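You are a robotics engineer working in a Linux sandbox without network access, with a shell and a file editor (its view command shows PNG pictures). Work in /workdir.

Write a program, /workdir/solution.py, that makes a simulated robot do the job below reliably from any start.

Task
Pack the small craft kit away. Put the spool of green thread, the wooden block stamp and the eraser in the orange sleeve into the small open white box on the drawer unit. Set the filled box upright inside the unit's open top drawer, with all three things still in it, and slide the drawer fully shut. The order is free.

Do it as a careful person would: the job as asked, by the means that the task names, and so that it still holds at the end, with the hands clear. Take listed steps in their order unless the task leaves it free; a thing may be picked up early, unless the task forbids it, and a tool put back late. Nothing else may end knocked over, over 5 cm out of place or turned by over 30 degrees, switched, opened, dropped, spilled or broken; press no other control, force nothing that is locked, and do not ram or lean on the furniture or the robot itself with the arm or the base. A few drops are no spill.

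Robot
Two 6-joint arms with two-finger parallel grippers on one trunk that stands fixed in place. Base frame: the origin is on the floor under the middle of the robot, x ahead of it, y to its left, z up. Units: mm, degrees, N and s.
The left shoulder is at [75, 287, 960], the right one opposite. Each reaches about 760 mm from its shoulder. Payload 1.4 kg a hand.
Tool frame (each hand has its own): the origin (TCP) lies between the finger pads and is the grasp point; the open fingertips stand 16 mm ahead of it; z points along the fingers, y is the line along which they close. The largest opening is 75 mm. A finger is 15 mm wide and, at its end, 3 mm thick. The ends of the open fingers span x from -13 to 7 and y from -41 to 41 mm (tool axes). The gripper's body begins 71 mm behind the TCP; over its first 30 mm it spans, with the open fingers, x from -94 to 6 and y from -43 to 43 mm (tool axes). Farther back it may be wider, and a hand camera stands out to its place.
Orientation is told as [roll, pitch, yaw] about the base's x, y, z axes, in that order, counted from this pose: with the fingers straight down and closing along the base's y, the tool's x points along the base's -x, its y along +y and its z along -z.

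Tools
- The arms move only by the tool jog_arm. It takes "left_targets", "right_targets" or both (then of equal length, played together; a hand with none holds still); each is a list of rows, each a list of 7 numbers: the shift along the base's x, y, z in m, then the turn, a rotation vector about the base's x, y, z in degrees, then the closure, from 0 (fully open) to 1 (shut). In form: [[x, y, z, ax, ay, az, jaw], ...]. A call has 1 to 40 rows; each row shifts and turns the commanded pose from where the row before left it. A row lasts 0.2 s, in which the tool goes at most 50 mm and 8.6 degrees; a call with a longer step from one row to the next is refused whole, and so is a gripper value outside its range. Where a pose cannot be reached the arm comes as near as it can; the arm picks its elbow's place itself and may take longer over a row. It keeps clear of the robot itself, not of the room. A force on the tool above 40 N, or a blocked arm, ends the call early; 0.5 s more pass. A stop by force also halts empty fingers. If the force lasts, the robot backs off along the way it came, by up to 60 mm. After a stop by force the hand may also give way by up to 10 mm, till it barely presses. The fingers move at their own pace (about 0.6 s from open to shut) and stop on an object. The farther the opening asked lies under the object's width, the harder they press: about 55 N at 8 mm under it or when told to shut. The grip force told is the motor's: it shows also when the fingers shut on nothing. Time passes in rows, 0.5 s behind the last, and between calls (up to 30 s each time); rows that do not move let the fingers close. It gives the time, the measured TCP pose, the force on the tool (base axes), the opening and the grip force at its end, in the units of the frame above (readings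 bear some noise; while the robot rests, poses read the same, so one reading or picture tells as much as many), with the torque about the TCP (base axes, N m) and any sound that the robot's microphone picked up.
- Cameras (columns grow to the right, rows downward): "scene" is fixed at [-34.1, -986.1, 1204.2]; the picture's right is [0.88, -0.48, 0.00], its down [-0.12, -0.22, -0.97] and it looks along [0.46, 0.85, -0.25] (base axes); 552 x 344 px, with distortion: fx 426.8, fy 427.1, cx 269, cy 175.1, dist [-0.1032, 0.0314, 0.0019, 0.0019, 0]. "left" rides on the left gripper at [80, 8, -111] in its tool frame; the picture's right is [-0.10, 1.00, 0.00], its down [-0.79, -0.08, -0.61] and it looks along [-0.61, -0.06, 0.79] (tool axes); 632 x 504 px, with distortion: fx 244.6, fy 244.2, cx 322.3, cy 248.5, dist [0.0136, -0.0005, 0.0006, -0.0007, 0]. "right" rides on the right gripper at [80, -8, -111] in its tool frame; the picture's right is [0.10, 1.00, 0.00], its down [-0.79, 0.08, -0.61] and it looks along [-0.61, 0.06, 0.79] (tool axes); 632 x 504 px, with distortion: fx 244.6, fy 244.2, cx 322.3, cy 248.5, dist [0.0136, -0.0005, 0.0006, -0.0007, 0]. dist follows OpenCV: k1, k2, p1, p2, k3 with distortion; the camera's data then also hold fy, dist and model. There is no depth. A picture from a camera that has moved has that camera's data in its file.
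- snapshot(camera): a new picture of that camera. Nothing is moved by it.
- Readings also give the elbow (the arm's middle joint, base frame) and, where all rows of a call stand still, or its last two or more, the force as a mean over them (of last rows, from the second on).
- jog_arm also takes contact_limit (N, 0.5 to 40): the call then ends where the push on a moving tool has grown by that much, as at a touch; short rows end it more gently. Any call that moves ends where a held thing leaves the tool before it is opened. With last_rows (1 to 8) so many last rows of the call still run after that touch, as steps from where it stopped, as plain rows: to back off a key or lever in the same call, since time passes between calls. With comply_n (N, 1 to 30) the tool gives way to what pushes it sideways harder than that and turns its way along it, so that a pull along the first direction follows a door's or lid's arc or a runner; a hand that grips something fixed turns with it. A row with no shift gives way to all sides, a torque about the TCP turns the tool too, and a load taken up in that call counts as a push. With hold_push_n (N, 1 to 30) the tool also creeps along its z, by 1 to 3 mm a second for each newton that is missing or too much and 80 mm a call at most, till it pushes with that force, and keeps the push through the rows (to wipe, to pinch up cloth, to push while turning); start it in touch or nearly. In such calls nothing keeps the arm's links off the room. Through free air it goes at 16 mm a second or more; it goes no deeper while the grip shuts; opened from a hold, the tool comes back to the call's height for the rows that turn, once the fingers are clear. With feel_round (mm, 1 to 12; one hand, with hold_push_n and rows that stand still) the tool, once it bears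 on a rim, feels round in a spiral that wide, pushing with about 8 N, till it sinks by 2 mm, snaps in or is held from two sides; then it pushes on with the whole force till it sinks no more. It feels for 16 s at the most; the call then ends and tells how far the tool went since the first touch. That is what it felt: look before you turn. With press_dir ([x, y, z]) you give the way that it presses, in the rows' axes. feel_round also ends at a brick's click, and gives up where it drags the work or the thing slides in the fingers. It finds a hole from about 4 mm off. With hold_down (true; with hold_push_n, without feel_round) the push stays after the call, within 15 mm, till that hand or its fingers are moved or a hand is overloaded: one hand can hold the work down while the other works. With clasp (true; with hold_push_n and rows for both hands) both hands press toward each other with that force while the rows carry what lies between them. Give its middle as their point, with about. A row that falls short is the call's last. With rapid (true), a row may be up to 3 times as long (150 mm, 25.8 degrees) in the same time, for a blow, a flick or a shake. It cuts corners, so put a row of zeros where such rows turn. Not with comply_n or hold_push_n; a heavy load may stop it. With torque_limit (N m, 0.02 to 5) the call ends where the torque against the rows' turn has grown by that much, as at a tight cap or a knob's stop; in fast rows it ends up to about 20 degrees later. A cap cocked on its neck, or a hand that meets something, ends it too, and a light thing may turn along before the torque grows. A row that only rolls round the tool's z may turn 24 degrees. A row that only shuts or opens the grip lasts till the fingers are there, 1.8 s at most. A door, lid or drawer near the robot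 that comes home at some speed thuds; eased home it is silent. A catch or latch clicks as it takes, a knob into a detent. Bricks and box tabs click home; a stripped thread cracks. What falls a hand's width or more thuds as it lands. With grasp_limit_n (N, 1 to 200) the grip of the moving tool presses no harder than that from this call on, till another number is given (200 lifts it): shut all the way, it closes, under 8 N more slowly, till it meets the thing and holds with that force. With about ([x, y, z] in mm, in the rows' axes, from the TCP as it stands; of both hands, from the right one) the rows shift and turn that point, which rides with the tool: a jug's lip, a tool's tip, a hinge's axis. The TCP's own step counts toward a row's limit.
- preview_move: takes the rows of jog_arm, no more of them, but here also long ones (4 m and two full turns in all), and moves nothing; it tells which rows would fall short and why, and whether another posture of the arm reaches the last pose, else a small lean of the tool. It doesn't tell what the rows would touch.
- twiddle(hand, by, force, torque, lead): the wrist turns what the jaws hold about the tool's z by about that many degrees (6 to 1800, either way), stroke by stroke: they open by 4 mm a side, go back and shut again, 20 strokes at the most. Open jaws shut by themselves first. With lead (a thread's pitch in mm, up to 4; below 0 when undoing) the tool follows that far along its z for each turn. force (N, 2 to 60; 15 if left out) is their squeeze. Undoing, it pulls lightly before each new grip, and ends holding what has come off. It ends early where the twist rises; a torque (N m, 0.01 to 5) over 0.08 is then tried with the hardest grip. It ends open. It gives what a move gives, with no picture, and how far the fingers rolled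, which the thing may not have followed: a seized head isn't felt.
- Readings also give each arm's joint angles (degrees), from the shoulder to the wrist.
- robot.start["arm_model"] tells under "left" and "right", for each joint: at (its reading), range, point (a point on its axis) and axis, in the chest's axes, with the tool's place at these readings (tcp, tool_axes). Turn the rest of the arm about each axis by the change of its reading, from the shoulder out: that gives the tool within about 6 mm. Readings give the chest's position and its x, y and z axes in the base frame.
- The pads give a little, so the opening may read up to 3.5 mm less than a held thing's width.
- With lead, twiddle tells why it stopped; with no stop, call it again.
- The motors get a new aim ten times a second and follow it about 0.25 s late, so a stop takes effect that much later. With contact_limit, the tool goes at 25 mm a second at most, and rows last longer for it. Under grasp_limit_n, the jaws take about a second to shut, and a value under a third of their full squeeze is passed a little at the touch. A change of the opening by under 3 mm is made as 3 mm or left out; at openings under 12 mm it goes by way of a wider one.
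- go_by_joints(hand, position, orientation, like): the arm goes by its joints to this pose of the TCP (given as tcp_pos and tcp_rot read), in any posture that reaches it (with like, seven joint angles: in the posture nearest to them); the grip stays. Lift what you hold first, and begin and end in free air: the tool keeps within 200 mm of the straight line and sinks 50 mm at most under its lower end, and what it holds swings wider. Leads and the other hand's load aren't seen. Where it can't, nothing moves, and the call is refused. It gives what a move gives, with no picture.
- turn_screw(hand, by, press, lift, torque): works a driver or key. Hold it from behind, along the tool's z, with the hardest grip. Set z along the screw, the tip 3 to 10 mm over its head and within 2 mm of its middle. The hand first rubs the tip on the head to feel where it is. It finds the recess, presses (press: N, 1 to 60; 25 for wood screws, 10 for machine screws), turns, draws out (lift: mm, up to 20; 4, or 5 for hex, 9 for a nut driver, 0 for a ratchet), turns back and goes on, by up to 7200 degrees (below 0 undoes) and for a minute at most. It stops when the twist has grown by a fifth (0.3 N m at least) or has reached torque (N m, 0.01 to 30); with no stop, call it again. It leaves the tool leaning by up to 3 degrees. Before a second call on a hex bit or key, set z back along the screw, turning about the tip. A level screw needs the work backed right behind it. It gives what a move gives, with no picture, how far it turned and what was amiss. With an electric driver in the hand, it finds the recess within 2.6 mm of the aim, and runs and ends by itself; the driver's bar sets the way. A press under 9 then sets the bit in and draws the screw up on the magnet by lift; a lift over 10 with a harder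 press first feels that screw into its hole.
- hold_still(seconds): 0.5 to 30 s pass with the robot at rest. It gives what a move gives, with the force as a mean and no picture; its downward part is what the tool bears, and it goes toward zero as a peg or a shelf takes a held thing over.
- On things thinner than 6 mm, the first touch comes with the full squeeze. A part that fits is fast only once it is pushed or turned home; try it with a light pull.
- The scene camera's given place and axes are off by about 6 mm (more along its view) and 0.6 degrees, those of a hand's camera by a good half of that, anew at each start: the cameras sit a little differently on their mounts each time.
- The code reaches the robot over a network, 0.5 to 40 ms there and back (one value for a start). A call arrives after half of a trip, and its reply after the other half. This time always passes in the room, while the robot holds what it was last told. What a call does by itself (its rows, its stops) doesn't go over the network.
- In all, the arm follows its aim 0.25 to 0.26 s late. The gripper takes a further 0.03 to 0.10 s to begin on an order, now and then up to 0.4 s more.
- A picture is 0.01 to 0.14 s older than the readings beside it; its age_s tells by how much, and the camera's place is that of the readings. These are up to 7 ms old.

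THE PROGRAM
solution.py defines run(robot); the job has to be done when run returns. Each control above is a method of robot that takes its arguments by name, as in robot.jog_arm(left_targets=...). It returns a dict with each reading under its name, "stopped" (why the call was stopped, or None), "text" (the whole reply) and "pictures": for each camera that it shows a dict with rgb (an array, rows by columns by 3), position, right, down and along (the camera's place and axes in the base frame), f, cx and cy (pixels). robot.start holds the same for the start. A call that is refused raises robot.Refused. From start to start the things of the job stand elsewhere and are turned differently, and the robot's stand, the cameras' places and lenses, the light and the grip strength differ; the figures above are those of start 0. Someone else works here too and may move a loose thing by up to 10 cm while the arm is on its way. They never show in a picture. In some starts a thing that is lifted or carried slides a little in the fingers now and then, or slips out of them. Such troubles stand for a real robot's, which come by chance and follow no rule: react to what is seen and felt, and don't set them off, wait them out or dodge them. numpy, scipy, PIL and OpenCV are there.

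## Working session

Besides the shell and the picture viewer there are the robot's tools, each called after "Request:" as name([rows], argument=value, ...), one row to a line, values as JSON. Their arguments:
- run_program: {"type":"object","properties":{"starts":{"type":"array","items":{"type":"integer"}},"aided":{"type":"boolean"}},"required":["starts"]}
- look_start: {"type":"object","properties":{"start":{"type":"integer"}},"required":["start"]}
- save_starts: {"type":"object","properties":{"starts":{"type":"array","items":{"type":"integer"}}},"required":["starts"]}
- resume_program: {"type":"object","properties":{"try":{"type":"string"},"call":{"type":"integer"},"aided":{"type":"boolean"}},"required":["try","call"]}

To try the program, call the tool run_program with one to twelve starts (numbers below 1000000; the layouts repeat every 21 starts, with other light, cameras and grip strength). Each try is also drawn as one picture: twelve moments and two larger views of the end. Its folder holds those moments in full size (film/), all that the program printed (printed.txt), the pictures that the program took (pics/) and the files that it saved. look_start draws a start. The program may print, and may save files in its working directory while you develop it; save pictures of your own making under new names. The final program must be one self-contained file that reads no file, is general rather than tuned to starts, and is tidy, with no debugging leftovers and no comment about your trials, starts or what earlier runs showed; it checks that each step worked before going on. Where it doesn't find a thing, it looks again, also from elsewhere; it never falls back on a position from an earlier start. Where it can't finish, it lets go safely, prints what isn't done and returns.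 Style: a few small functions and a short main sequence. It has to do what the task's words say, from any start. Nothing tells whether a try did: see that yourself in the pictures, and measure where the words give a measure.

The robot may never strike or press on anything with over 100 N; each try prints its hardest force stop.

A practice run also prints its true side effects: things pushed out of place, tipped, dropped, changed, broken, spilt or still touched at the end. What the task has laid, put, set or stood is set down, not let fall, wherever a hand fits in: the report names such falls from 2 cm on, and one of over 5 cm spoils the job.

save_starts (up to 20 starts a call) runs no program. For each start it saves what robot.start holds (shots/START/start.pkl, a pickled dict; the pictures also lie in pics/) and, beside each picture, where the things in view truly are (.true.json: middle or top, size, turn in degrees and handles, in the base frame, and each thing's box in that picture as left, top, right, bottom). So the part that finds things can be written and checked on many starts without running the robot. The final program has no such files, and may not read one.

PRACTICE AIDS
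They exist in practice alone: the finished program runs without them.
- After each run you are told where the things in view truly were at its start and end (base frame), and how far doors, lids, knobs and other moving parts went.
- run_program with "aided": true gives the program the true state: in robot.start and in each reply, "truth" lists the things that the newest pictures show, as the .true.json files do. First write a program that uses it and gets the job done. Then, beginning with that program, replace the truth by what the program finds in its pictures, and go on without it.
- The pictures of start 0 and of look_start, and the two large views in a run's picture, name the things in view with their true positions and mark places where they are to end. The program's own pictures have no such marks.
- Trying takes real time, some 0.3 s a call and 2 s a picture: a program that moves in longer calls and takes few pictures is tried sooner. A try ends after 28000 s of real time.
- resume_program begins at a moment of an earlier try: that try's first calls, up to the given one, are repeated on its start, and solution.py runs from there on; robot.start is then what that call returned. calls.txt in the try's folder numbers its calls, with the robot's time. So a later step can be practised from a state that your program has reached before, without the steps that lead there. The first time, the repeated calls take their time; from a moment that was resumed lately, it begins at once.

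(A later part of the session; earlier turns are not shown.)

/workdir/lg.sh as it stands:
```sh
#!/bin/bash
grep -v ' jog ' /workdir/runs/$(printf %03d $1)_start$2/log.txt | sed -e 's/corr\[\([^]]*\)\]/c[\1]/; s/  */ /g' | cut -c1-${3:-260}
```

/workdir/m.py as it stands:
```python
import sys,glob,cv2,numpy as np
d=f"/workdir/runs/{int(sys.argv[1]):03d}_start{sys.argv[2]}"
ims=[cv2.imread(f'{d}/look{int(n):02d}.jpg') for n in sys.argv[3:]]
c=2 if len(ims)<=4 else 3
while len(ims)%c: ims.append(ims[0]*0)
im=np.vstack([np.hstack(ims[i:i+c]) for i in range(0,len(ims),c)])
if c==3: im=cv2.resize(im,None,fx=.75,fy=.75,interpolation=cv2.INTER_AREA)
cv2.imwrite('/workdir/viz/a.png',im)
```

Request:
run_program(starts=[128,130,131,132,135,136,139,141,143,144,145,146], aided=true)

```text
start 128: the program ran to its end; ended at 216 s after 136 calls; force stops 0; side effects: none; picture: runs/015_start128/film.png
truly, at the start (base frame, mm): thread spool middle [720.0, 467.0, 801.0], turned -62.0 degrees; storage box middle [528.0, 498.0, 802.0], turned 100.0 degrees; wood block stamp middle [557.0, 307.0, 793.0], turned 154.0 degrees; eraser middle [479.0, 617.0, 786.0], turned -158.0 degrees; top craft drawer unit drawer inside top [439.0, 326.0, 649.0], turned -45.0 degrees; top craft drawer unit drawer middle [381.0, 267.0, 680.0], slid to 240.0 (shut 0.0, open 335.0); punch plunger middle [629.0, 21.0, 800.0], slid to -0.0 (shut 0.0, open 16.0); punch lever middle [651.0, 43.0, 808.0], turned to -9.0 degrees (shut -9.0, open 2.0)
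truly, at the end (base frame, mm): top craft drawer unit drawer middle [550.0, 437.0, 680.0], slid to -0.0 (shut 0.0, open 335.0); punch plunger middle [629.0, 21.0, 800.0], slid to -0.0 (shut 0.0, open 16.0); punch lever middle [651.0, 43.0, 808.0], turned to -9.0 degrees (shut -9.0, open 2.0); circle punch middle [651.0, 43.0, 784.0], turned -45.0 degrees
truly, parts that move: top craft drawer unit drawer slides from 0 (shut) to 335 (open) mm: 240 at the start, -0 to 240 on the way, -0 at the end; punch plunger slides from 0 (shut) to 16 (open) mm: -0 at the start, -0 to -0 on the way, -0 at the end; punch lever turns from -9 (shut) to 2 (open) degrees: -9 at the start, -9 to -9 on the way, -9 at the end; second craft drawer unit drawer slides from 0 (shut) to 335 (open) mm: 0 at the start, 0 to 0 on the way, 0 at the end; stapler arm turns from 0 (shut) to 9 (open) degrees: -0 at the start, -0 to -0 on the way, -0 at the end; press roller turns from 0 (shut) to 360 (open) degrees: 0 at the start, 0 to 0 on the way, 0 at the end; press crank turns from 0 (shut) to 360 (open) degrees: 0 at the start, 0 to 0 on the way, 0 at the end; third craft drawer unit drawer slides from 0 (shut) to 335 (open) mm: 0 at the start, 0 to 0 on the way, 0 at the end
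The kit is packed away.

start 130: the program ran to its end; ended at 342 s after 221 calls; force stops 0; side effects: none; picture: runs/015_start130/film.png
truly, at the start (base frame, mm): thread spool middle [709.0, -176.0, 801.0], turned 94.0 degrees; storage box middle [678.0, -19.0, 802.0], turned -137.0 degrees; wood block stamp middle [616.0, -177.0, 793.0], turned 100.0 degrees; eraser middle [730.0, 96.0, 786.0], turned 169.0 degrees; top craft drawer unit drawer inside top [541.0, -30.0, 649.0], turned -90.0 degrees; top craft drawer unit drawer middle [458.0, -30.0, 680.0], slid to 240.0 (shut 0.0, open 335.0); punch plunger middle [459.0, -380.0, 800.0], slid to -0.0 (shut 0.0, open 16.0); punch lever middle [491.0, -380.0, 808.0], turned to -9.0 degrees (shut -9.0, open 2.0); circle punch middle [491.0, -380.0, 784.0], turned -90.0 degrees
truly, at the end (base frame, mm): thread spool middle [724.0, -102.0, 674.0], turned 18.0 degrees; storage box middle [714.0, -76.0, 671.0], turned 105.0 degrees; wood block stamp middle [706.0, -49.0, 666.0], turned 105.0 degrees; eraser middle [705.0, -57.0, 686.0], turned 157.0 degrees; top craft drawer unit drawer middle [698.0, -30.0, 680.0], slid to -0.0 (shut 0.0, open 335.0); punch plunger middle [459.0, -380.0, 800.0], slid to -0.0 (shut 0.0, open 16.0); punch lever middle [491.0, -380.0, 808.0], turned to -9.0 degrees (shut -9.0, open 2.0); circle punch middle [491.0, -380.0, 784.0], turned -90.0 degrees
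truly, parts that move: top craft drawer unit drawer slides from 0 (shut) to 335 (open) mm: 240 at the start, -0 to 240 on the way, -0 at the end; punch plunger slides from 0 (shut) to 16 (open) mm: -0 at the start, -0 to -0 on the way, -0 at the end; punch lever turns from -9 (shut) to 2 (open) degrees: -9 at the start, -9 to -9 on the way, -9 at the end; second craft drawer unit drawer slides from 0 (shut) to 335 (open) mm: 0 at the start, 0 to 0 on the way, 0 at the end; press crank turns from 0 (shut) to 360 (open) degrees: 0 at the start, 0 to 0 on the way, 0 at the end; press roller turns from 0 (shut) to 360 (open) degrees: 0 at the start, 0 to 0 on the way, 0 at the end; stapler arm turns from 0 (shut) to 9 (open) degrees: -0 at the start, -0 to -0 on the way, -0 at the end
The kit is packed away.

start 131: the program ran to its end; ended at 200 s after 136 calls; force stops 0; side effects: none; picture: runs/015_start131/film.png
truly, at the start (base frame, mm): thread spool middle [542.0, 338.0, 801.0], turned 122.0 degrees; storage box middle [629.0, 503.0, 802.0], turned -150.0 degrees; wood block stamp middle [643.0, 304.0, 793.0], turned 157.0 degrees; eraser middle [524.0, 575.0, 786.0], turned 41.0 degrees; top craft drawer unit drawer inside top [439.0, 326.0, 649.0], turned -45.0 degrees; top craft drawer unit drawer middle [381.0, 267.0, 680.0], slid to 240.0 (shut 0.0, open 335.0); punch plunger middle [629.0, 21.0, 800.0], slid to -0.0 (shut 0.0, open 16.0); punch lever middle [651.0, 43.0, 808.0], turned to -9.0 degrees (shut -9.0, open 2.0); circle punch middle [651.0, 43.0, 784.0], turned -45.0 degrees; orange card strip middle [788.0, -117.0, 760.0], its own corners [[761.0, -185.0, 760.0], [851.0, -78.0, 760.0], [816.0, -49.0, 760.0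], [726.0, -156.0, 760.0]], 100% lying open
truly, at the end (base frame, mm): top craft drawer unit drawer middle [550.0, 437.0, 680.0], slid to -0.0 (shut 0.0, open 335.0); punch plunger middle [629.0, 21.0, 800.0], slid to -0.0 (shut 0.0, open 16.0); punch lever middle [651.0, 43.0, 808.0], turned to -9.0 degrees (shut -9.0, open 2.0); circle punch middle [651.0, 43.0, 784.0], turned -45.0 degrees; orange card strip middle [788.0, -117.0, 760.0], its own corners [[761.0, -185.0, 760.0], [851.0, -78.0, 760.0], [816.0, -49.0, 760.0], [726.0, -156.0, 760.0]], 100% lying open
truly, parts that move: top craft drawer unit drawer slides from 0 (shut) to 335 (open) mm: 240 at the start, 0 to 240 on the way, -0 at the end; punch plunger slides from 0 (shut) to 16 (open) mm: -0 at the start, -0 to -0 on the way, -0 at the end; punch lever turns from -9 (shut) to 2 (open) degrees: -9 at the start, -9 to -9 on the way, -9 at the end; second craft drawer unit drawer slides from 0 (shut) to 335 (open) mm: 0 at the start, 0 to 0 on the way, 0 at the end; press crank turns from 0 (shut) to 360 (open) degrees: 0 at the start, 0 to 0 on the way, 0 at the end; press roller turns from 0 (shut) to 360 (open) degrees: 0 at the start, 0 to 0 on the way, 0 at the end; stapler arm turns from 0 (shut) to 9 (open) degrees: -0 at the start, -0 to -0 on the way, -0 at the end; third craft drawer unit drawer slides from 0 (shut) to 335 (open) mm: 0 at the start, 0 to 0 on the way, 0 at the end
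The kit is packed away.

start 132: the program ran to its end; ended at 235 s after 137 calls; force stops 0; side effects: none; picture: runs/015_start132/film.png
truly, at the start (base frame, mm): thread spool middle [683.0, 511.0, 801.0], turned -115.0 degrees; storage box middle [506.0, 486.0, 802.0], turned 36.0 degrees; wood block stamp middle [626.0, 314.0, 793.0], turned -91.0 degrees; eraser middle [433.0, 535.0, 786.0], turned 48.0 degrees; top craft drawer unit drawer inside top [439.0, 326.0, 649.0], turned -45.0 degrees; top craft drawer unit drawer middle [381.0, 267.0, 680.0], slid to 240.0 (shut 0.0, open 335.0); punch plunger middle [629.0, 21.0, 800.0], slid to -0.0 (shut 0.0, open 16.0); punch lever middle [651.0, 43.0, 808.0], turned to -9.0 degrees (shut -9.0, open 2.0)
truly, at the end (base frame, mm): top craft drawer unit drawer middle [550.0, 437.0, 680.0], slid to -0.0 (shut 0.0, open 335.0); punch plunger middle [629.0, 21.0, 800.0], slid to -0.0 (shut 0.0, open 16.0); punch lever middle [651.0, 43.0, 808.0], turned to -9.0 degrees (shut -9.0, open 2.0)
truly, parts that move: top craft drawer unit drawer slides from 0 (shut) to 335 (open) mm: 240 at the start, -0 to 240 on the way, -0 at the end; punch plunger slides from 0 (shut) to 16 (open) mm: -0 at the start, -0 to -0 on the way, -0 at the end; punch lever turns from -9 (shut) to 2 (open) degrees: -9 at the start, -9 to -9 on the way, -9 at the end; second craft drawer unit drawer slides from 0 (shut) to 335 (open) mm: 0 at the start, 0 to 0 on the way, 0 at the end; third craft drawer unit drawer slides from 0 (shut) to 335 (open) mm: 0 at the start, 0 to 0 on the way, 0 at the end; stapler arm turns from 0 (shut) to 9 (open) degrees: -0 at the start, -0 to -0 on the way, -0 at the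 end; press crank turns from 0 (shut) to 360 (open) degrees: 0 at the start, 0 to 0 on the way, 0 at the end; press roller turns from 0 (shut) to 360 (open) degrees: 0 at the start, 0 to 0 on the way, 0 at the end
Starting afresh: something is in the left hand's way
The kit is packed away.

start 135: the program ran to its end; ended at 300 s after 187 calls; force stops 0; side effects: none; picture: runs/015_start135/film.png
truly, at the start (base frame, mm): thread spool middle [674.0, -242.0, 801.0], turned -93.0 degrees; storage box middle [715.0, -45.0, 802.0], turned 158.0 degrees; wood block stamp middle [566.0, -253.0, 793.0], turned 32.0 degrees; eraser middle [618.0, 72.0, 786.0], turned 15.0 degrees; top craft drawer unit drawer inside top [491.0, -80.0, 649.0], turned -90.0 degrees; top craft drawer unit drawer middle [408.0, -80.0, 680.0], slid to 240.0 (shut 0.0, open 335.0); punch plunger middle [409.0, -430.0, 800.0], slid to -0.0 (shut 0.0, open 16.0); punch lever middle [441.0, -430.0, 808.0], turned to -9.0 degrees (shut -9.0, open 2.0); circle punch middle [441.0, -430.0, 784.0], turned -90.0 degrees
truly, at the end (base frame, mm): thread spool middle [660.0, 11.0, 674.0], turned -31.0 degrees; storage box middle [650.0, -25.0, 671.0], turned -90.0 degrees; wood block stamp middle [648.0, -50.0, 666.0], turned 90.0 degrees; eraser middle [649.0, -41.0, 686.0], turned 52.0 degrees; top craft drawer unit drawer middle [648.0, -80.0, 680.0], slid to -0.0 (shut 0.0, open 335.0); punch plunger middle [409.0, -430.0, 800.0], slid to -0.0 (shut 0.0, open 16.0); punch lever middle [441.0, -430.0, 808.0], turned to -9.0 degrees (shut -9.0, open 2.0); circle punch middle [441.0, -430.0, 784.0], turned -90.0 degrees
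truly, parts that move: top craft drawer unit drawer slides from 0 (shut) to 335 (open) mm: 240 at the start, -0 to 240 on the way, -0 at the end; punch plunger slides from 0 (shut) to 16 (open) mm: -0 at the start, -0 to -0 on the way, -0 at the end; punch lever turns from -9 (shut) to 2 (open) degrees: -9 at the start, -9 to -9 on the way, -9 at the end; second craft drawer unit drawer slides from 0 (shut) to 335 (open) mm: 0 at the start, 0 to 0 on the way, 0 at the end; press roller turns from 0 (shut) to 360 (open) degrees: 0 at the start, 0 to 0 on the way, 0 at the end; press crank turns from 0 (shut) to 360 (open) degrees: 0 at the start, 0 to 0 on the way, 0 at the end; stapler arm turns from 0 (shut) to 9 (open) degrees: -0 at the start, -0 to -0 on the way, -0 at the end; third craft drawer unit drawer slides from 0 (shut) to 335 (open) mm: 0 at the start, 0 to 0 on the way, 0 at the end
Starting afresh: the eraser lies elsewhere now
The kit is packed away.

start 136: the program ran to its end; ended at 262 s after 156 calls; force stops 0; side effects: none; picture: runs/015_start136/film.png
truly, at the start (base frame, mm): thread spool middle [733.0, 442.0, 801.0], turned 102.0 degrees; storage box middle [424.0, 490.0, 802.0], turned 142.0 degrees; wood block stamp middle [626.0, 268.0, 793.0], turned 162.0 degrees; eraser middle [504.0, 579.0, 786.0], turned 74.0 degrees; top craft drawer unit drawer inside top [439.0, 326.0, 649.0], turned -45.0 degrees; top craft drawer unit drawer middle [381.0, 267.0, 680.0], slid to 240.0 (shut 0.0, open 335.0); punch plunger middle [629.0, 21.0, 800.0], slid to -0.0 (shut 0.0, open 16.0); punch lever middle [651.0, 43.0, 808.0], turned to -9.0 degrees (shut -9.0, open 2.0)
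truly, at the end (base frame, mm): top craft drawer unit drawer middle [550.0, 437.0, 680.0], slid to -0.0 (shut 0.0, open 335.0); punch plunger middle [629.0, 21.0, 800.0], slid to -0.0 (shut 0.0, open 16.0); punch lever middle [651.0, 43.0, 808.0], turned to -9.0 degrees (shut -9.0, open 2.0)
truly, parts that move: top craft drawer unit drawer slides from 0 (shut) to 335 (open) mm: 240 at the start, -0 to 240 on the way, -0 at the end; punch plunger slides from 0 (shut) to 16 (open) mm: -0 at the start, -0 to -0 on the way, -0 at the end; punch lever turns from -9 (shut) to 2 (open) degrees: -9 at the start, -9 to -9 on the way, -9 at the end; second craft drawer unit drawer slides from 0 (shut) to 335 (open) mm: 0 at the start, 0 to 0 on the way, 0 at the end; stapler arm turns from 0 (shut) to 9 (open) degrees: -0 at the start, -0 to -0 on the way, -0 at the end; press roller turns from 0 (shut) to 360 (open) degrees: 0 at the start, 0 to 0 on the way, 0 at the end; press crank turns from 0 (shut) to 360 (open) degrees: 0 at the start, 0 to 0 on the way, 0 at the end; third craft drawer unit drawer slides from 0 (shut) to 335 (open) mm: 0 at the start, 0 to 0 on the way, 0 at the end
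Not done: the spool was not seen in the box

start 139: the program ran to its end; ended at 368 s after 241 calls; force stops 0; side effects: none; picture: runs/015_start139/film.png
truly, at the start (base frame, mm): thread spool middle [752.0, -222.0, 801.0], turned -177.0 degrees; storage box middle [680.0, -113.0, 802.0], turned 172.0 degrees; wood block stamp middle [599.0, -235.0, 793.0], turned 8.0 degrees; eraser middle [672.0, 55.0, 786.0], turned -121.0 degrees; top craft drawer unit drawer inside top [491.0, -80.0, 649.0], turned -90.0 degrees; top craft drawer unit drawer middle [408.0, -80.0, 680.0], slid to 240.0 (shut 0.0, open 335.0); punch plunger middle [409.0, -430.0, 800.0], slid to -0.0 (shut 0.0, open 16.0); punch lever middle [441.0, -430.0, 808.0], turned to -9.0 degrees (shut -9.0, open 2.0); circle punch middle [441.0, -430.0, 784.0], turned -90.0 degrees
truly, at the end (base frame, mm): thread spool middle [638.0, -153.0, 674.0], turned 33.0 degrees; storage box middle [663.0, -128.0, 671.0], turned 47.0 degrees; wood block stamp middle [679.0, -123.0, 666.0], turned -44.0 degrees; eraser middle [675.0, -117.0, 686.0], turned 139.0 degrees; top craft drawer unit drawer middle [648.0, -80.0, 680.0], slid to -0.0 (shut 0.0, open 335.0); punch plunger middle [409.0, -430.0, 800.0], slid to -0.0 (shut 0.0, open 16.0); punch lever middle [441.0, -430.0, 808.0], turned to -9.0 degrees (shut -9.0, open 2.0); circle punch middle [441.0, -430.0, 784.0], turned -90.0 degrees
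truly, parts that move: top craft drawer unit drawer slides from 0 (shut) to 335 (open) mm: 240 at the start, -0 to 240 on the way, -0 at the end; punch plunger slides from 0 (shut) to 16 (open) mm: -0 at the start, -0 to -0 on the way, -0 at the end; punch lever turns from -9 (shut) to 2 (open) degrees: -9 at the start, -9 to -9 on the way, -9 at the end; second craft drawer unit drawer slides from 0 (shut) to 335 (open) mm: 0 at the start, 0 to 0 on the way, 0 at the end; third craft drawer unit drawer slides from 0 (shut) to 335 (open) mm: 0 at the start, 0 to 0 on the way, 0 at the end; press roller turns from 0 (shut) to 360 (open) degrees: 0 at the start, 0 to 0 on the way, 0 at the end; press crank turns from 0 (shut) to 360 (open) degrees: 0 at the start, 0 to 0 on the way, 0 at the end; stapler arm turns from 0 (shut) to 9 (open) degrees: -0 at the start, -0 to -0 on the way, -0 at the end
Starting afresh: the eraser is not where it was
The kit is packed away.

start 141: the program ran to its end; ended at 286 s after 172 calls; force stops 0; side effects: none; picture: runs/015_start141/film.png
truly, at the start (base frame, mm): thread spool middle [585.0, 573.0, 801.0], turned 62.0 degrees; storage box middle [366.0, 508.0, 802.0], turned 137.0 degrees; wood block stamp middle [528.0, 343.0, 793.0], turned 100.0 degrees; eraser middle [482.0, 580.0, 786.0], turned 121.0 degrees; top craft drawer unit drawer inside top [368.0, 397.0, 649.0], turned -45.0 degrees; top craft drawer unit drawer middle [310.0, 338.0, 680.0], slid to 240.0 (shut 0.0, open 335.0); orange card strip middle [718.0, -46.0, 760.0], its own corners [[690.0, -114.0, 760.0], [780.0, -7.0, 760.0], [745.0, 22.0, 760.0], [655.0, -85.0, 760.0]], 100% lying open; punch plunger middle [558.0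, 91.0, 800.0], slid to -0.0 (shut 0.0, open 16.0)
truly, at the end (base frame, mm): thread spool middle [539.0, 453.0, 667.0], turned -46.0 degrees; storage box middle [529.0, 493.0, 671.0], turned -46.0 degrees; wood block stamp middle [520.0, 516.0, 669.0], turned -49.0 degrees; eraser middle [494.0, 491.0, 659.0], turned 119.0 degrees; top craft drawer unit drawer middle [480.0, 508.0, 680.0], slid to -0.0 (shut 0.0, open 335.0); punch plunger middle [558.0, 91.0, 800.0], slid to -0.0 (shut 0.0, open 16.0); punch lever middle [580.0, 114.0, 808.0], turned to -9.0 degrees (shut -9.0, open 2.0); circle punch middle [581.0, 114.0, 784.0], turned -45.0 degrees; orange card strip middle [718.0, -46.0, 760.0], its own corners [[690.0, -114.0, 760.0], [780.0, -7.0, 760.0], [745.0, 22.0, 760.0], [655.0, -85.0, 760.0]], 100% lying open
truly, parts that move: top craft drawer unit drawer slides from 0 (shut) to 335 (open) mm: 240 at the start, -0 to 240 on the way, -0 at the end; punch plunger slides from 0 (shut) to 16 (open) mm: -0 at the start, -0 to -0 on the way, -0 at the end; punch lever turns from -9 (shut) to 2 (open) degrees: -9 at the start, -9 to -9 on the way, -9 at the end; second craft drawer unit drawer slides from 0 (shut) to 335 (open) mm: 0 at the start, 0 to 0 on the way, 0 at the end; stapler arm turns from 0 (shut) to 9 (open) degrees: -0 at the start, -0 to -0 on the way, -0 at the end; third craft drawer unit drawer slides from 0 (shut) to 335 (open) mm: 0 at the start, 0 to 0 on the way, 0 at the end; press crank turns from 0 (shut) to 360 (open) degrees: 0 at the start, 0 to 0 on the way, 0 at the end; press roller turns from 0 (shut) to 360 (open) degrees: 0 at the start, 0 to 0 on the way, 0 at the end
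The kit is packed away.

start 143: the program ran to its end; ended at 804 s after 455 calls; force stops 0; side effects: none; picture: runs/015_start143/film.png
truly, at the start (base frame, mm): thread spool middle [724.0, -106.0, 801.0], turned 164.0 degrees; storage box middle [546.0, 56.0, 802.0], turned 149.0 degrees; wood block stamp middle [575.0, -199.0, 793.0], turned 86.0 degrees; eraser middle [664.0, 43.0, 786.0], turned 70.0 degrees; top craft drawer unit drawer inside top [441.0, -30.0, 649.0], turned -90.0 degrees; top craft drawer unit drawer middle [358.0, -30.0, 680.0], slid to 240.0 (shut 0.0, open 335.0); punch plunger middle [359.0, -380.0, 800.0], slid to -0.0 (shut 0.0, open 16.0); punch lever middle [391.0, -380.0, 808.0], turned to -9.0 degrees (shut -9.0, open 2.0); circle punch middle [391.0, -380.0, 784.0], turned -90.0 degrees; orange card strip middle [375.0, -590.0, 760.0], its own corners [[307.0, -619.0, 760.0], [447.0, -606.0, 760.0], [443.0, -561.0, 760.0], [303.0, -574.0, 760.0]], 100% lying open; press crank middle [549.0, -535.0, 863.0], turned to 0.0 degrees (shut 0.0, open 360.0); brown kraft card middle [385.0, -715.0, 760.0], its own corners [[308.0, -764.0, 760.0], [456.0, -771.0, 760.0], [462.0, -666.0, 760.0], [314.0, -659.0, 760.0]], 100% lying open
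truly, at the end (base frame, mm): top craft drawer unit drawer middle [598.0, -30.0, 680.0], slid to -0.0 (shut 0.0, open 335.0); punch plunger middle [359.0, -380.0, 800.0], slid to -0.0 (shut 0.0, open 16.0); punch lever middle [391.0, -380.0, 808.0], turned to -9.0 degrees (shut -9.0, open 2.0); circle punch middle [391.0, -380.0, 784.0], turned -90.0 degrees; press crank middle [549.0, -535.0, 863.0], turned to 0.0 degrees (shut 0.0, open 360.0); orange card strip middle [375.0, -590.0, 760.0], its own corners [[307.0, -619.0, 760.0], [447.0, -606.0, 760.0], [443.0, -561.0, 760.0], [303.0, -574.0, 760.0]], 100% lying open
truly, parts that move: top craft drawer unit drawer slides from 0 (shut) to 335 (open) mm: 240 at the start, -0 to 240 on the way, -0 at the end; punch plunger slides from 0 (shut) to 16 (open) mm: -0 at the start, -0 to -0 on the way, -0 at the end; punch lever turns from -9 (shut) to 2 (open) degrees: -9 at the start, -9 to -9 on the way, -9 at the end; press crank turns from 0 (shut) to 360 (open) degrees: 0 at the start, 0 to 0 on the way, 0 at the end; second craft drawer unit drawer slides from 0 (shut) to 335 (open) mm: 0 at the start, 0 to 0 on the way, 0 at the end; third craft drawer unit drawer slides from 0 (shut) to 335 (open) mm: 0 at the start, 0 to 0 on the way, 0 at the end; stapler arm turns from 0 (shut) to 9 (open) degrees: -0 at the start, -0 to -0 on the way, -0 at the end; press roller turns from 0 (shut) to 360 (open) degrees: 0 at the start, 0 to 0 on the way, 0 at the end
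Starting afresh: the stamp lies elsewhere now
Starting afresh: the fingers missed the stamp
Starting afresh: the stamp is not where it was
Not done: the stamp was not seen in the box; the spool was not seen in the box

start 144: the program ran to its end; ended at 255 s after 167 calls; force stops 0; side effects: none; picture: runs/015_start144/film.png
truly, at the start (base frame, mm): thread spool middle [666.0, -94.0, 801.0], turned -34.0 degrees; storage box middle [642.0, -5.0, 802.0], turned -2.0 degrees; wood block stamp middle [547.0, -134.0, 793.0], turned -74.0 degrees; eraser middle [568.0, 114.0, 786.0], turned 101.0 degrees; top craft drawer unit drawer inside top [441.0, -30.0, 649.0], turned -90.0 degrees; top craft drawer unit drawer middle [358.0, -30.0, 680.0], slid to 240.0 (shut 0.0, open 335.0); punch plunger middle [359.0, -380.0, 800.0], slid to -0.0 (shut 0.0, open 16.0); punch lever middle [391.0, -380.0, 808.0], turned to -9.0 degrees (shut -9.0, open 2.0); circle punch middle [391.0, -380.0, 784.0], turned -90.0 degrees
truly, at the end (base frame, mm): thread spool middle [576.0, -1.0, 674.0], turned 25.0 degrees; storage box middle [590.0, 28.0, 671.0], turned 90.0 degrees; wood block stamp middle [603.0, 42.0, 666.0], turned 73.0 degrees; eraser middle [605.0, 46.0, 686.0], turned -108.0 degrees; top craft drawer unit drawer middle [598.0, -30.0, 680.0], slid to -0.0 (shut 0.0, open 335.0); punch lever middle [391.0, -380.0, 808.0], turned to -9.0 degrees (shut -9.0, open 2.0); circle punch middle [391.0, -380.0, 784.0], turned -90.0 degrees; press crank middle [549.0, -535.0, 863.0], turned to 0.0 degrees (shut 0.0, open 360.0); orange card strip middle [375.0, -590.0, 760.0], its own corners [[307.0, -619.0, 760.0], [447.0, -606.0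, 760.0], [443.0, -562.0, 760.0], [303.0, -574.0, 760.0]], 100% lying open
truly, parts that move: top craft drawer unit drawer slides from 0 (shut) to 335 (open) mm: 240 at the start, -0 to 240 on the way, -0 at the end; punch plunger slides from 0 (shut) to 16 (open) mm: -0 at the start, -0 to -0 on the way, -0 at the end; punch lever turns from -9 (shut) to 2 (open) degrees: -9 at the start, -9 to -9 on the way, -9 at the end; press crank turns from 0 (shut) to 360 (open) degrees: 0 at the start, 0 to 0 on the way, 0 at the end; press roller turns from 0 (shut) to 360 (open) degrees: 0 at the start, 0 to 0 on the way, 0 at the end; stapler arm turns from 0 (shut) to 9 (open) degrees: -0 at the start, -0 to -0 on the way, -0 at the end; third craft drawer unit drawer slides from 0 (shut) to 335 (open) mm: 0 at the start, 0 to 0 on the way, 0 at the end
The kit is packed away.

start 145: the program ran to its end; ended at 268 s after 176 calls; force stops 0; side effects: none; picture: runs/015_start145/film.png
truly, at the start (base frame, mm): thread spool middle [662.0, 397.0, 801.0], turned 139.0 degrees; storage box middle [604.0, 526.0, 802.0], turned -52.0 degrees; wood block stamp middle [515.0, 406.0, 793.0], turned 18.0 degrees; eraser middle [434.0, 512.0, 786.0], turned -18.0 degrees; top craft drawer unit drawer inside top [439.0, 326.0, 649.0], turned -45.0 degrees; top craft drawer unit drawer middle [381.0, 267.0, 680.0], slid to 240.0 (shut 0.0, open 335.0); punch plunger middle [629.0, 21.0, 800.0], slid to -0.0 (shut 0.0, open 16.0); punch lever middle [651.0, 43.0, 808.0], turned to -9.0 degrees (shut -9.0, open 2.0); circle punch middle [651.0, 43.0, 784.0], turned -45.0 degrees; orange card strip middle [788.0, -117.0, 760.0], its own corners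 [[761.0, -185.0, 760.0], [851.0, -78.0, 760.0], [816.0, -49.0, 760.0], [726.0, -156.0, 760.0]], 100% lying open
truly, at the end (base frame, mm): thread spool middle [593.0, 375.0, 674.0], turned 10.0 degrees; storage box middle [583.0, 415.0, 671.0], turned -92.0 degrees; wood block stamp middle [583.0, 433.0, 666.0], turned 13.0 degrees; eraser middle [584.0, 432.0, 686.0], turned 11.0 degrees; top craft drawer unit drawer inside top [609.0, 496.0, 649.0], turned -45.0 degrees; top craft drawer unit drawer middle [550.0, 437.0, 680.0], slid to -0.0 (shut 0.0, open 335.0); punch plunger middle [629.0, 21.0, 800.0], slid to -0.0 (shut 0.0, open 16.0); punch lever middle [651.0, 43.0, 808.0], turned to -9.0 degrees (shut -9.0, open 2.0); circle punch middle [651.0, 43.0, 784.0], turned -45.0 degrees; orange card strip middle [788.0, -117.0, 760.0], its own corners [[761.0, -185.0, 760.0], [851.0, -78.0, 760.0], [816.0, -49.0, 760.0], [726.0, -156.0, 760.0]], 100% lying open
truly, parts that move: top craft drawer unit drawer slides from 0 (shut) to 335 (open) mm: 240 at the start, -0 to 240 on the way, -0 at the end; punch plunger slides from 0 (shut) to 16 (open) mm: -0 at the start, -0 to -0 on the way, -0 at the end; punch lever turns from -9 (shut) to 2 (open) degrees: -9 at the start, -9 to -9 on the way, -9 at the end; second craft drawer unit drawer slides from 0 (shut) to 335 (open) mm: 0 at the start, 0 to 0 on the way, 0 at the end; stapler arm turns from 0 (shut) to 9 (open) degrees: -0 at the start, -0 to -0 on the way, -0 at the end; press roller turns from 0 (shut) to 360 (open) degrees: 0 at the start, 0 to 0 on the way, 0 at the end; third craft drawer unit drawer slides from 0 (shut) to 335 (open) mm: 0 at the start, 0 to 0 on the way, 0 at the end; press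 crank turns from 0 (shut) to 360 (open) degrees: 0 at the start, 0 to 0 on the way, 0 at the end
Starting afresh: the eraser lies elsewhere now
The kit is packed away.

start 146: the program ran to its end; ended at 347 s after 197 calls; force stops 0; side effects: none; picture: runs/015_start146/film.png
truly, at the start (base frame, mm): thread spool middle [740.0, -181.0, 801.0], turned 84.0 degrees; storage box middle [688.0, -26.0, 802.0], turned -14.0 degrees; wood block stamp middle [508.0, -142.0, 793.0], turned -79.0 degrees; eraser middle [571.0, 78.0, 786.0], turned -62.0 degrees; top craft drawer unit drawer inside top [441.0, -30.0, 649.0], turned -90.0 degrees; top craft drawer unit drawer middle [358.0, -30.0, 680.0], slid to 240.0 (shut 0.0, open 335.0); punch plunger middle [359.0, -380.0, 800.0], slid to -0.0 (shut 0.0, open 16.0); punch lever middle [391.0, -380.0, 808.0], turned to -9.0 degrees (shut -9.0, open 2.0); circle punch middle [391.0, -380.0, 784.0], turned -90.0 degrees; orange card strip middle [375.0, -590.0, 760.0], its own corners [[307.0, -619.0, 760.0], [447.0, -606.0, 760.0], [443.0, -562.0, 760.0], [303.0, -574.0, 760.0]], 100% lying open; press crank middle [549.0, -535.0, 863.0], turned to 0.0 degrees (shut 0.0, open 360.0); brown kraft card middle [385.0, -715.0, 760.0], its own corners [[308.0, -764.0, 760.0], [456.0, -771.0, 760.0], [462.0, -667.0, 760.0], [314.0, -659.0, 760.0]], 100% lying open
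truly, at the end (base frame, mm): thread spool middle [579.0, 60.0, 674.0], turned -171.0 degrees; storage box middle [589.0, 29.0, 671.0], turned 90.0 degrees; wood block stamp middle [592.0, -1.0, 666.0], turned 92.0 degrees; eraser middle [588.0, 6.0, 686.0], turned 11.0 degrees; top craft drawer unit drawer middle [598.0, -30.0, 680.0], slid to -0.0 (shut 0.0, open 335.0); punch plunger middle [359.0, -380.0, 800.0], slid to -0.0 (shut 0.0, open 16.0); punch lever middle [391.0, -380.0, 808.0], turned to -9.0 degrees (shut -9.0, open 2.0); circle punch middle [391.0, -380.0, 784.0], turned -90.0 degrees; press crank middle [549.0, -535.0, 863.0], turned to 0.0 degrees (shut 0.0, open 360.0); orange card strip middle [375.0, -590.0, 760.0], its own corners [[307.0, -619.0, 760.0], [447.0, -606.0, 760.0], [443.0, -562.0, 760.0], [303.0, -574.0, 760.0]], 100% lying open
truly, parts that move: top craft drawer unit drawer slides from 0 (shut) to 335 (open) mm: 240 at the start, -0 to 240 on the way, -0 at the end; punch plunger slides from 0 (shut) to 16 (open) mm: -0 at the start, -0 to -0 on the way, -0 at the end; punch lever turns from -9 (shut) to 2 (open) degrees: -9 at the start, -9 to -9 on the way, -9 at the end; press crank turns from 0 (shut) to 360 (open) degrees: 0 at the start, 0 to 0 on the way, 0 at the end; press roller turns from 0 (shut) to 360 (open) degrees: 0 at the start, 0 to 0 on the way, 0 at the end; second craft drawer unit drawer slides from 0 (shut) to 335 (open) mm: 0 at the start, 0 to 0 on the way, 0 at the end; stapler arm turns from 0 (shut) to 9 (open) degrees: -0 at the start, -0 to -0 on the way, -0 at the end; third craft drawer unit drawer slides from 0 (shut) to 335 (open) mm: 0 at the start, 0 to 0 on the way, 0 at the end
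Starting afresh: the box is not where it was
The kit is packed away.
```

```bash
cd /workdir; python sm.py 15 | cut -c1-900
```

```text
015_start128 
  1|spo>box l t55 w28 g-2 c9 
  6|sta>box l t25 w32 g0 c9 
  11|era>box l t25 w22 g0 c9 
  17|box>wer l t35 w3 g-0 c10 L20:erae(43,18,23 y55),spoe(12,-7,-1 y0) L21:erae(42,19,21 y54),spoe(12,-5,-2 y0) L23:spoe(13,-6,-1 y0) !#132 heard: click <25|The kit is packed away.> [ 216| 349] 
015_start130 
  1|box>rer r t50 w3 g-1 c27 
  6|sta>box r t40 w32 g-6 c6 
  11|box>rer r t45 w3 g-2 c27 
  16|era>rer l t60 w22 g-10 c10 
  22|spo>box r t60 w28 g-3 c10 
  27|era>box r t50 w22 g-1 c8 
  33|box>wer l t40 w3 g-3 c9 !#217 heard: click <41|The kit is packed away.> [ 342| 512] 
015_start131 
  1|sta>box l t40 w32 g-1 c6 
  6|era>box l t40 w22 g-0 c10 
  11|spo>box l t25 w28 g0 c8 
  17|box>wer l t35 w3 g-2 c20 !#131 heard: click <25|The kit is packed away.> [ 200| 316] 
015_start132 L1:erae(-20,1,-0 y-0) 
  1|era>box l t15 w62 g-6 c7 L2:erae(-22,7,-0 y0) <2|Starting afresh: something is in the left hand's way> 
  3|era>box l t40 w62 g-6 c6 
  8|spo>box l t50 w28 g-1 c10 
  13|sta>box l t40 w54 g-4 c10 
  19|box>wer l t30 w3 g-1 c11 !#133 heard: click <27|The kit is packed away.> [ 235| 356] 
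015_start135 
  1|box>rer r t55 w3 g-4 c18 
  6|spo>box r t40 w28 g-0 c10 
  11|sta>box r t25 w32 g-2 c9 
  16|era>box l t40 w22 g-1 c10 <19|Starting afresh: the eraser lies elsewhere now> 
  20|era>box l t45 w22 g-3 c10 
  26|box>wer r t35 w3 g-2 c14 !#184 heard: click <37|The kit is packed away.> [ 300| 449] 
015_start136 
  2|spo>box l t55 w28 g-2 c9 
  7|sta>box l t25 w32 g-1 c9 
  12|era>box l t25 w22 g0 c9 
  18|box>wer l t15 w3 g-0 c15 L24:spo? L25:spo? L26:spo? L27:spo? L28:spo? L29:spo? L30:spo? L31:spo? L32:spo? L33:spo? L34:spo? !#152 heard: click <34|Not done: the spool was not seen in the box> [ 262| 404] 
015_start139 
  1|box>rer r t40 w3 g-0 c27 
  6|sta>box r t40 w32 g-0 c9 
  11|spo>box r t55 w28 g-2 c10 
  16|era>rer l t45 w62 g-7 c10 
  22|era>box r t40 w22 g-0 c10 L24:era? <24|Starting afresh: the eraser is not where it was> 
  25|box>rer r t30 w3 g0 c27 
  30|era>box r t50 w22 g-2 c10 
  36|box>wer r t40 w3 g-1 c12 !#237 heard: click <47|The kit is packed away.> [ 368| 534] 
015_start141 L1:corr[13.1, -6.1, 15.5] 
  2|spo>box l t40 w28 g-0 c10 
  7|sta>box l t25 w32 g0 c9 
  12|era>box l t35 w22 g-2 c10 
  18|box>wer l t25 w3 g-1 c16 L21:erae(34,7,25 y15),spoe(-0,15,6 y0) L22:erae(32,6,26 y15),spoe(-2,14,6 y0) L23:stae(-1,8,11 y1),spoe(2,8,11 y0) L24:spoe(-0,7,11 y0),era? L25:era? L26:spoe(1,5,11 y0),corr[-2.5, -3.7, -15.0] L27:spoe(1,4,11 y0) L28:corr[-18.7, -2.2, -0.3] !#168 heard: click <29|The kit is packed away.> [ 286| 429] 
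015_start143 
  1|box>rer l t25 w3 g0 c27 
  6|era>rer r t50 w22 g-9 c10 
  12|spo>box r t55 w28 g-1 c10 
  17|sta>box r t30 w32 g-3 c8 L20:corr[-1.8, -5.7, -15.6] L21:stae(10,7,5 y-1) 
  22|era>box l t30 w22 g0 c10 L28:sta? L29:sta? L30:sta? L31:sta? L32:sta? L33:sta? L34:sta? L35:erae(10,3,-6 y-0),sta? L36:sta? 
  36|box>wer r t40 w3 g-0 c11 L37:sta? L38:erae(29,39,-6 y-4),sta? L39:erae(6,49,-6 y-5),sta? L40:erae(5,48,-7 y-6),sta? L41:sta?,era? L42:sta?,era? L43:sta? L44:sta? L45:sta? L46:sta? L47:stae(146,-225,124 y-62) 
  47|box>rer r t40 w3 g-0 c19 L49:erae(4,48,-6 y-4) L50:erae(27,37,-10 y-4) L51:erae(27,38,-11 y-4) 
  52|sta>rer r t25 w32 g0 c10 L54:stae(176,134,-6 y-31),erae(12,10,-6 y-1) <54|Starting afresh: the stamp lies elsewhere now> L55:erae(16,9,-21 y1),sta? L56:sta? L57:sta? L58:sta? L59:sta? L60:sta? L61:erae(21,22,-21 y1),sta? L62:erae(13,1,-6 y1) 
  63|box>wer r t40 w3 g-0 c12 L64:erae(11,11,-6 y-5),sta? L65:stae(11,39,8 y-3) L66:stae(-11,38,9 y-4) L67:stae(-11,39,9 y-4) L69:sta? L70:sta? L71:sta? L72:sta? L73:sta? L74:sta? L75:stae(133,-241,127 y-81) 
  75|sta>rer r t55 w27 g-1 c15 <77|Starting afresh: the fingers missed the stamp> 
  79|sta>rer l t65 w27 g-4 c15 L80:sta? <80|Starting afresh: the stamp is not where it was> L81:sta? L82:sta? L83:sta? L84:sta? L85:sta? L86:sta? L87:sta? L88:sta?,spo? L89:sta?,spo? L90:sta?,spo? L91:sta?,spo? L92:sta?,spo? L93:sta?,spo? L94:sta?,spo? L95:sta?,spo? L96:sta?,spo? L97:sta?,spo? L98:sta?,spo? L99:sta? L100:sta? L101:boxe(10,1,0 y1),erae(14,2,-6 y2),sta? L102:erae(12,3,-6 y4),sta? L103:sta? !#452 heard: click <103|Not done: the stamp was not seen in the box; the spool was not seen in the box> [ 804|1052] 
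015_start144 
  1|sta>box l t50 w32 g-4 c4 
  6|era>box l t50 w22 g-2 c10 
  11|spo>box r t45 w28 g-1 c5 
  18|box>wer r t40 w3 g-3 c26 !#163 heard: click <29|The kit is packed away.> [ 255| 398] 
015_start145 
  1|spo>box l t45 w28 g-1 c9 
  6|sta>box l t30 w32 g-1 c9 
  11|era>box l t30 w22 g0 c10 <13|Starting afresh: the eraser lies elsewhere now> 
  15|era>box l t30 w22 g0 c10 
  21|box>wer l t40 w3 g-1 c12 L24:boxe(5,-11,-3 y1),erae(6,-14,-4 y1),spoe(5,-14,-6 y0) L25:boxe(5,-10,0 y1),erae(6,-13,-1 y1),spoe(5,-13,-1 y0) L27:spo? L28:spo? L29:spo? L30:spo?,corr[-3.1, -7.7, -13.4] L31:spo? L32:spo? L33:spo? L35:corr[13.2, 0.1, 5.8] !#172 heard: click <36|The kit is packed away.> [ 268| 406] 
015_start146 
  2|box>rer r t55 w3 g-1 c16 L3:box? <3|Starting afresh: the box is not where it was> L4:box? L5:box? 
  6|box>rer l t50 w3 g-1 c21 
  12|spo>box r t55 w28 g-3 c8 
  17|sta>box r t25 w32 g0 c9 L21:stae(11,2,2 y-2) L22:stae(28,-1,-0 y-3) 
  22|era>box l t30 w22 g-1 c10 
  29|box>wer r t25 w3 g-2 c23 !#194 heard: click <40|The kit is packed away.> [ 347| 501] 
```

```bash
cd /workdir && python m.py 15 143 21 27 28 29 36 47; ./lg.sh 15 143 330 | grep -E 'LOOK (21|27|28|29|36|47|75) ' | sed 's/ c\[[^]]*\]//'
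```

```text
[ 183| 294] LOOK 21 r (58,116,30 t30 h34) box+[8 7 5](71,118,23 y31)e(3,3,1 y0) sta+[7 9 5](52,112,34 y33 L28)e(10,7,5 y-1) era-(40,-22,6 y151)e(3,-2,0 y0) spo-(102,128,25 y137)e(5,4,-0 y0) dr-241
[ 234| 372] LOOK 27 l (39,111,85 t29 h31) box+[8 7 7](70,116,23 y32)e(1,3,1 y1) sta+[7 5 6](52,113,17 y33)e(7,7,-3 y0) era+[6 9 10](53,118,36 y30)e(8,5,-6 y0) spo+[7 6 6](100,126,25 y136)e(2,2,-0 y0) dr-241
[ 242| 384] LOOK 28 l (56,121,140 t26 h-25) box+[8 7 7](67,117,23 y32)e(-2,4,1 y1) sta-[6 1 8] era+[8 9 10](49,115,36 y30)e(4,2,-6 y0) spo+[7 8 8](97,126,25 y136)e(-1,2,-0 y0) dr-241
[ 246| 394] LOOK 29 l (22,69,169 t39 h-31) box+[7 6 5](65,116,23 y30)e(-4,3,1 y-1) sta-[5 8 4] era+[8 9 10](49,114,36 y30)e(4,1,-6 y0) spo+[7 6 8](96,126,25 y135)e(-2,2,-0 y0) dr-241
[ 287| 444] LOOK 36 l (173,57,118 t55 h-26) box-(71,116,23 y32)e(2,3,1 y1) sta-[5 4 6] era-(55,116,36 y30)e(10,3,-6 y-0) spo-(101,125,25 y137)e(3,1,-0 y0) dr-240
[ 367| 541] LOOK 47 r (37,-128,129 t25 h17) box-(-110,48,-108 y60)e(2,1,1 y-1) sta+[6 5 8](17,-196,13 y180 L180)e(146,-225,124 y-62) era-(-132,38,-95 y59)e(1,2,-6 y-0) spo-(-91,71,-106 y166)e(0,1,-0 y0) dr-240
[ 570| 801] LOOK 75 r (38,-129,126 t25 h18) box-(-110,46,-108 y60)e(3,2,1 y0) sta+[6 9 5](3,-215,16 y161 L90)e(133,-241,127 y-81) era-(-133,36,-95 y59)e(1,3,-6 y-0) spo-(-91,67,-107 y85)e(1,2,-1 y0) dr-240
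```

View /workdir/viz/a.png

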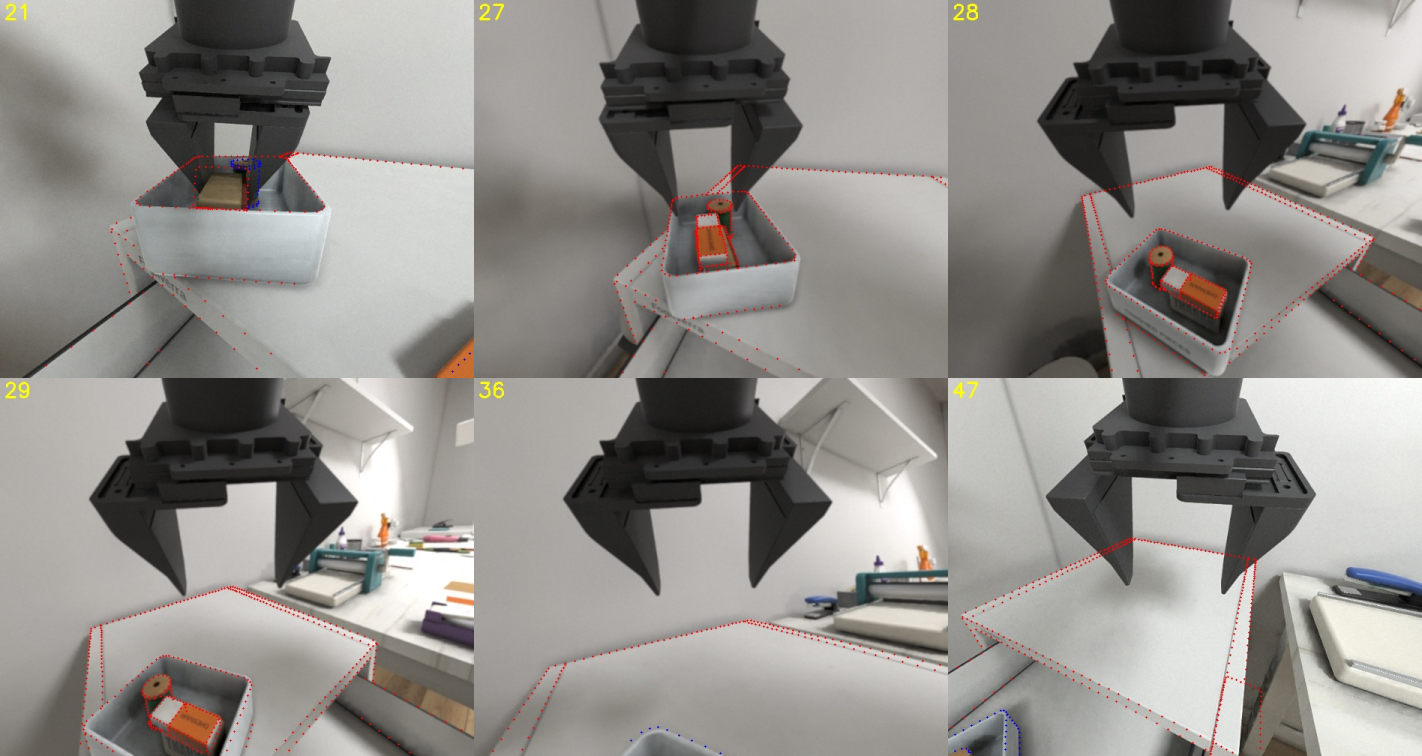

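```bash
cd /workdir && python - <<'E'
import cv2,numpy as np
L=[(143,19),(143,20),(143,22),(136,23),(136,24),(136,25),(141,20),(141,23),(141,25)]
ims=[]
for s,n in L:
    im=cv2.imread(f'runs/015_start{s}/look{n:02d}.jpg'); im=im[130:504,100:560].copy(); cv2.putText(im,f'{s}/{n}',(5,25),0,.8,(0,255,255),2); ims.append(im)
cv2.imwrite('viz/a.png',np.vstack([np.hstack(ims[i:i+3]) for i in (0,3,6)]))
E
./lg.sh 15 143 330 | grep -E 'LOOK (18|19|20|22) ' | sed 's/ box.* sta/ sta/; s/ era.*//'; ./lg.sh 15 136 330 | grep -E 'LOOK (22|23|24|25) '| sed 's/ c\[[^]]*\]//';  ./lg.sh 15 141 330 | grep -E 'LOOK (18|20|21|23|24|26|28) '
```

```text
[ 154| 238] LOOK 18 r (81,-178,82 t29 h-79) c[-4.1 0. 11.5 1.5 0.8 1.6] sta+[8 10 10](95,-171,14 y85)e(1,-2,0 y-1)
[ 162| 252] LOOK 19 r (93,-177,19 t30 h-80) c[-1.5 -0.2 0.8 -0. -0.2 0.3] sta-[5 7 8](95,-171,14 y85)e(-5,-7,-2 y12)
[ 174| 274] LOOK 20 r (52,110,75 t30 h31) c[ -1.8 -5.7 -15.6 -1.5 -1. -0.7] sta+[5 9 6](43,106,69 y28)e(7,6,-5 y-3)
[ 191| 307] LOOK 22 r (48,109,91 t31 h33) c[ 0.8 -0.1 -0.3 0.2 -0.1 -0. ] sta+[7 8 7](48,113,17 y33)e(4,6,-3 y-0)
[ 169| 292] LOOK 22 l (-72,35,-79 t14 h-89) box+[9 8 6](-119,30,-94 y90)e(4,3,1 y-1) sta+(-118,55,-99 y88)e(3,2,1 y-3) era+(-116,48,-80 y56)e(2,3,0 y0) spo-(-117,-1,-93 y30)e(3,2,-1 y0) dr-241
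[ 178| 306] LOOK 23 l (-80,35,90 t15 h-89) box+[9 8 8](-127,31,-109 y89)e(0,4,0 y-1) sta+[7 9 7](-126,55,-114 y89)e(-0,2,-0 y-1) era+[9 9 10](-123,47,-95 y56)e(-0,2,-1 y0) spo+[8 7 10](-124,-2,-107 y30)e(0,2,-1 y0) dr-240
[ 185| 314] LOOK 24 l (-104,3,73 t1 h-49) box+[9 8 10](-126,29,-109 y91)e(2,3,0 y1) sta+[8 7 7](-125,54,-114 y90)e(1,1,-0 y0) era+[8 9 10](-122,46,-95 y57)e(1,1,-1 y1) spo-[8 1 10] dr-240
[ 191| 321] LOOK 25 l (19,62,181 t40 h-29) box-(-126,29,-109 y91)e(2,3,0 y1) sta-(-125,54,-114 y90)e(1,1,-0 y0) era-(-122,46,-95 y57)e(1,1,-1 y1) spo- dr-240
[ 174| 277] LOOK 18 l (75,77,97 t0 h-10) c[ 1.3 -0.9 -5.5 -0.1 -0.7 0.8] box+[7 6 10](40,86,22 y91)e(-2,2,0 y1) sta+[6 5 8](34,58,17 y89)e(0,-3,-0 y1) era+[7 10 10](36,55,36 y90)e(-1,0,-1 y1) spo+[7 7 10](63,120,24 y137)e(-3,1,-1 y0) dr-240
[ 191| 296] LOOK 20 l (88,68,34 t25 h90) c[ 0.6 -1.8 0.6 0. 0. -0.1] box+[7 6 7](41,87,22 y90)e(-0,3,0 y0) sta-(33,58,17 y89)e(-2,-2,-0 y1) era+[7 7 8](36,57,36 y90)e(-1,3,-1 y1) spo+[6 9 4](65,121,24 y136)e(-1,2,-1 y0) dr-240
[ 208| 329] LOOK 21 l (-154,-31,114 t26 h-91) c[-4.9 -2.8 5.8 -1. 0.1 -0.3] box+[8 7 6](-104,-49,95 y91)e(2,2,-1 y2) sta-(-96,-20,89 y89)e(2,8,-6 y3) era+(-100,-20,109 y90)e(34,7,25 y15) spo+(-127,-83,95 y137)e(-0,15,6 y0) dr-239
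[ 224| 357] LOOK 23 l (-142,-32,91 t26 h-91) c[ 0.8 -1. -0.4 0.4 -0.2 -0.1] box+[8 7 5](-98,-47,-109 y89)e(2,-1,0 y-0) sta+[8 9 6](-91,-16,-100 y87 L90)e(-1,8,11 y1) era-(-92,-17,-95 y88)e(34,5,26 y14) spo+[8 10 10](-119,-73,-102 y88 L90)e(2,8,11 y0) dr-240
[ 233| 367] LOOK 24 l (-102,-6,76 t20 h-36) c[ 3.2 0.6 -0. -0.3 0.4 -0.5] box+[8 7 8](-97,-47,-109 y88)e(3,-1,0 y-1) sta+[7 7 9](-89,-19,-103 y88)e(1,4,8 y2) era-[5 9 10] spo+[6 8 10](-121,-74,-102 y87 L90)e(-0,7,11 y0) dr-240
[ 244| 382] LOOK 26 l (-78,-71,62 t1 h-40) c[ -2.5 -3.7 -15. -0.2 -0.1 0.9] box+[9 8 10](-98,-42,-109 y88)e(2,4,0 y-1) sta+[7 8 10](-88,-20,-103 y87)e(2,3,8 y1) era+[8 9 10](-126,-19,-122 y75)e(0,3,-1 y1) spo+[8 9 10](-120,-76,-102 y88 L90)e(1,5,11 y0) dr-242
[ 259| 400] LOOK 28 l (-283,-122,79 t29 h-74) c[-18.7 -2.2 -0.3 0.4 -0.4 0.3] box+[7 6 5](-98,-43,-109 y89)e(2,3,0 y-0) sta+[7 9 5](-96,-22,-103 y86)e(-5,2,8 y-0) era-(-126,-21,-122 y75)e(0,2,-1 y1) spo+[6 10 6](-119,-81,-114 y89 L90)e(2,-0,-1 y0) dr-241
```

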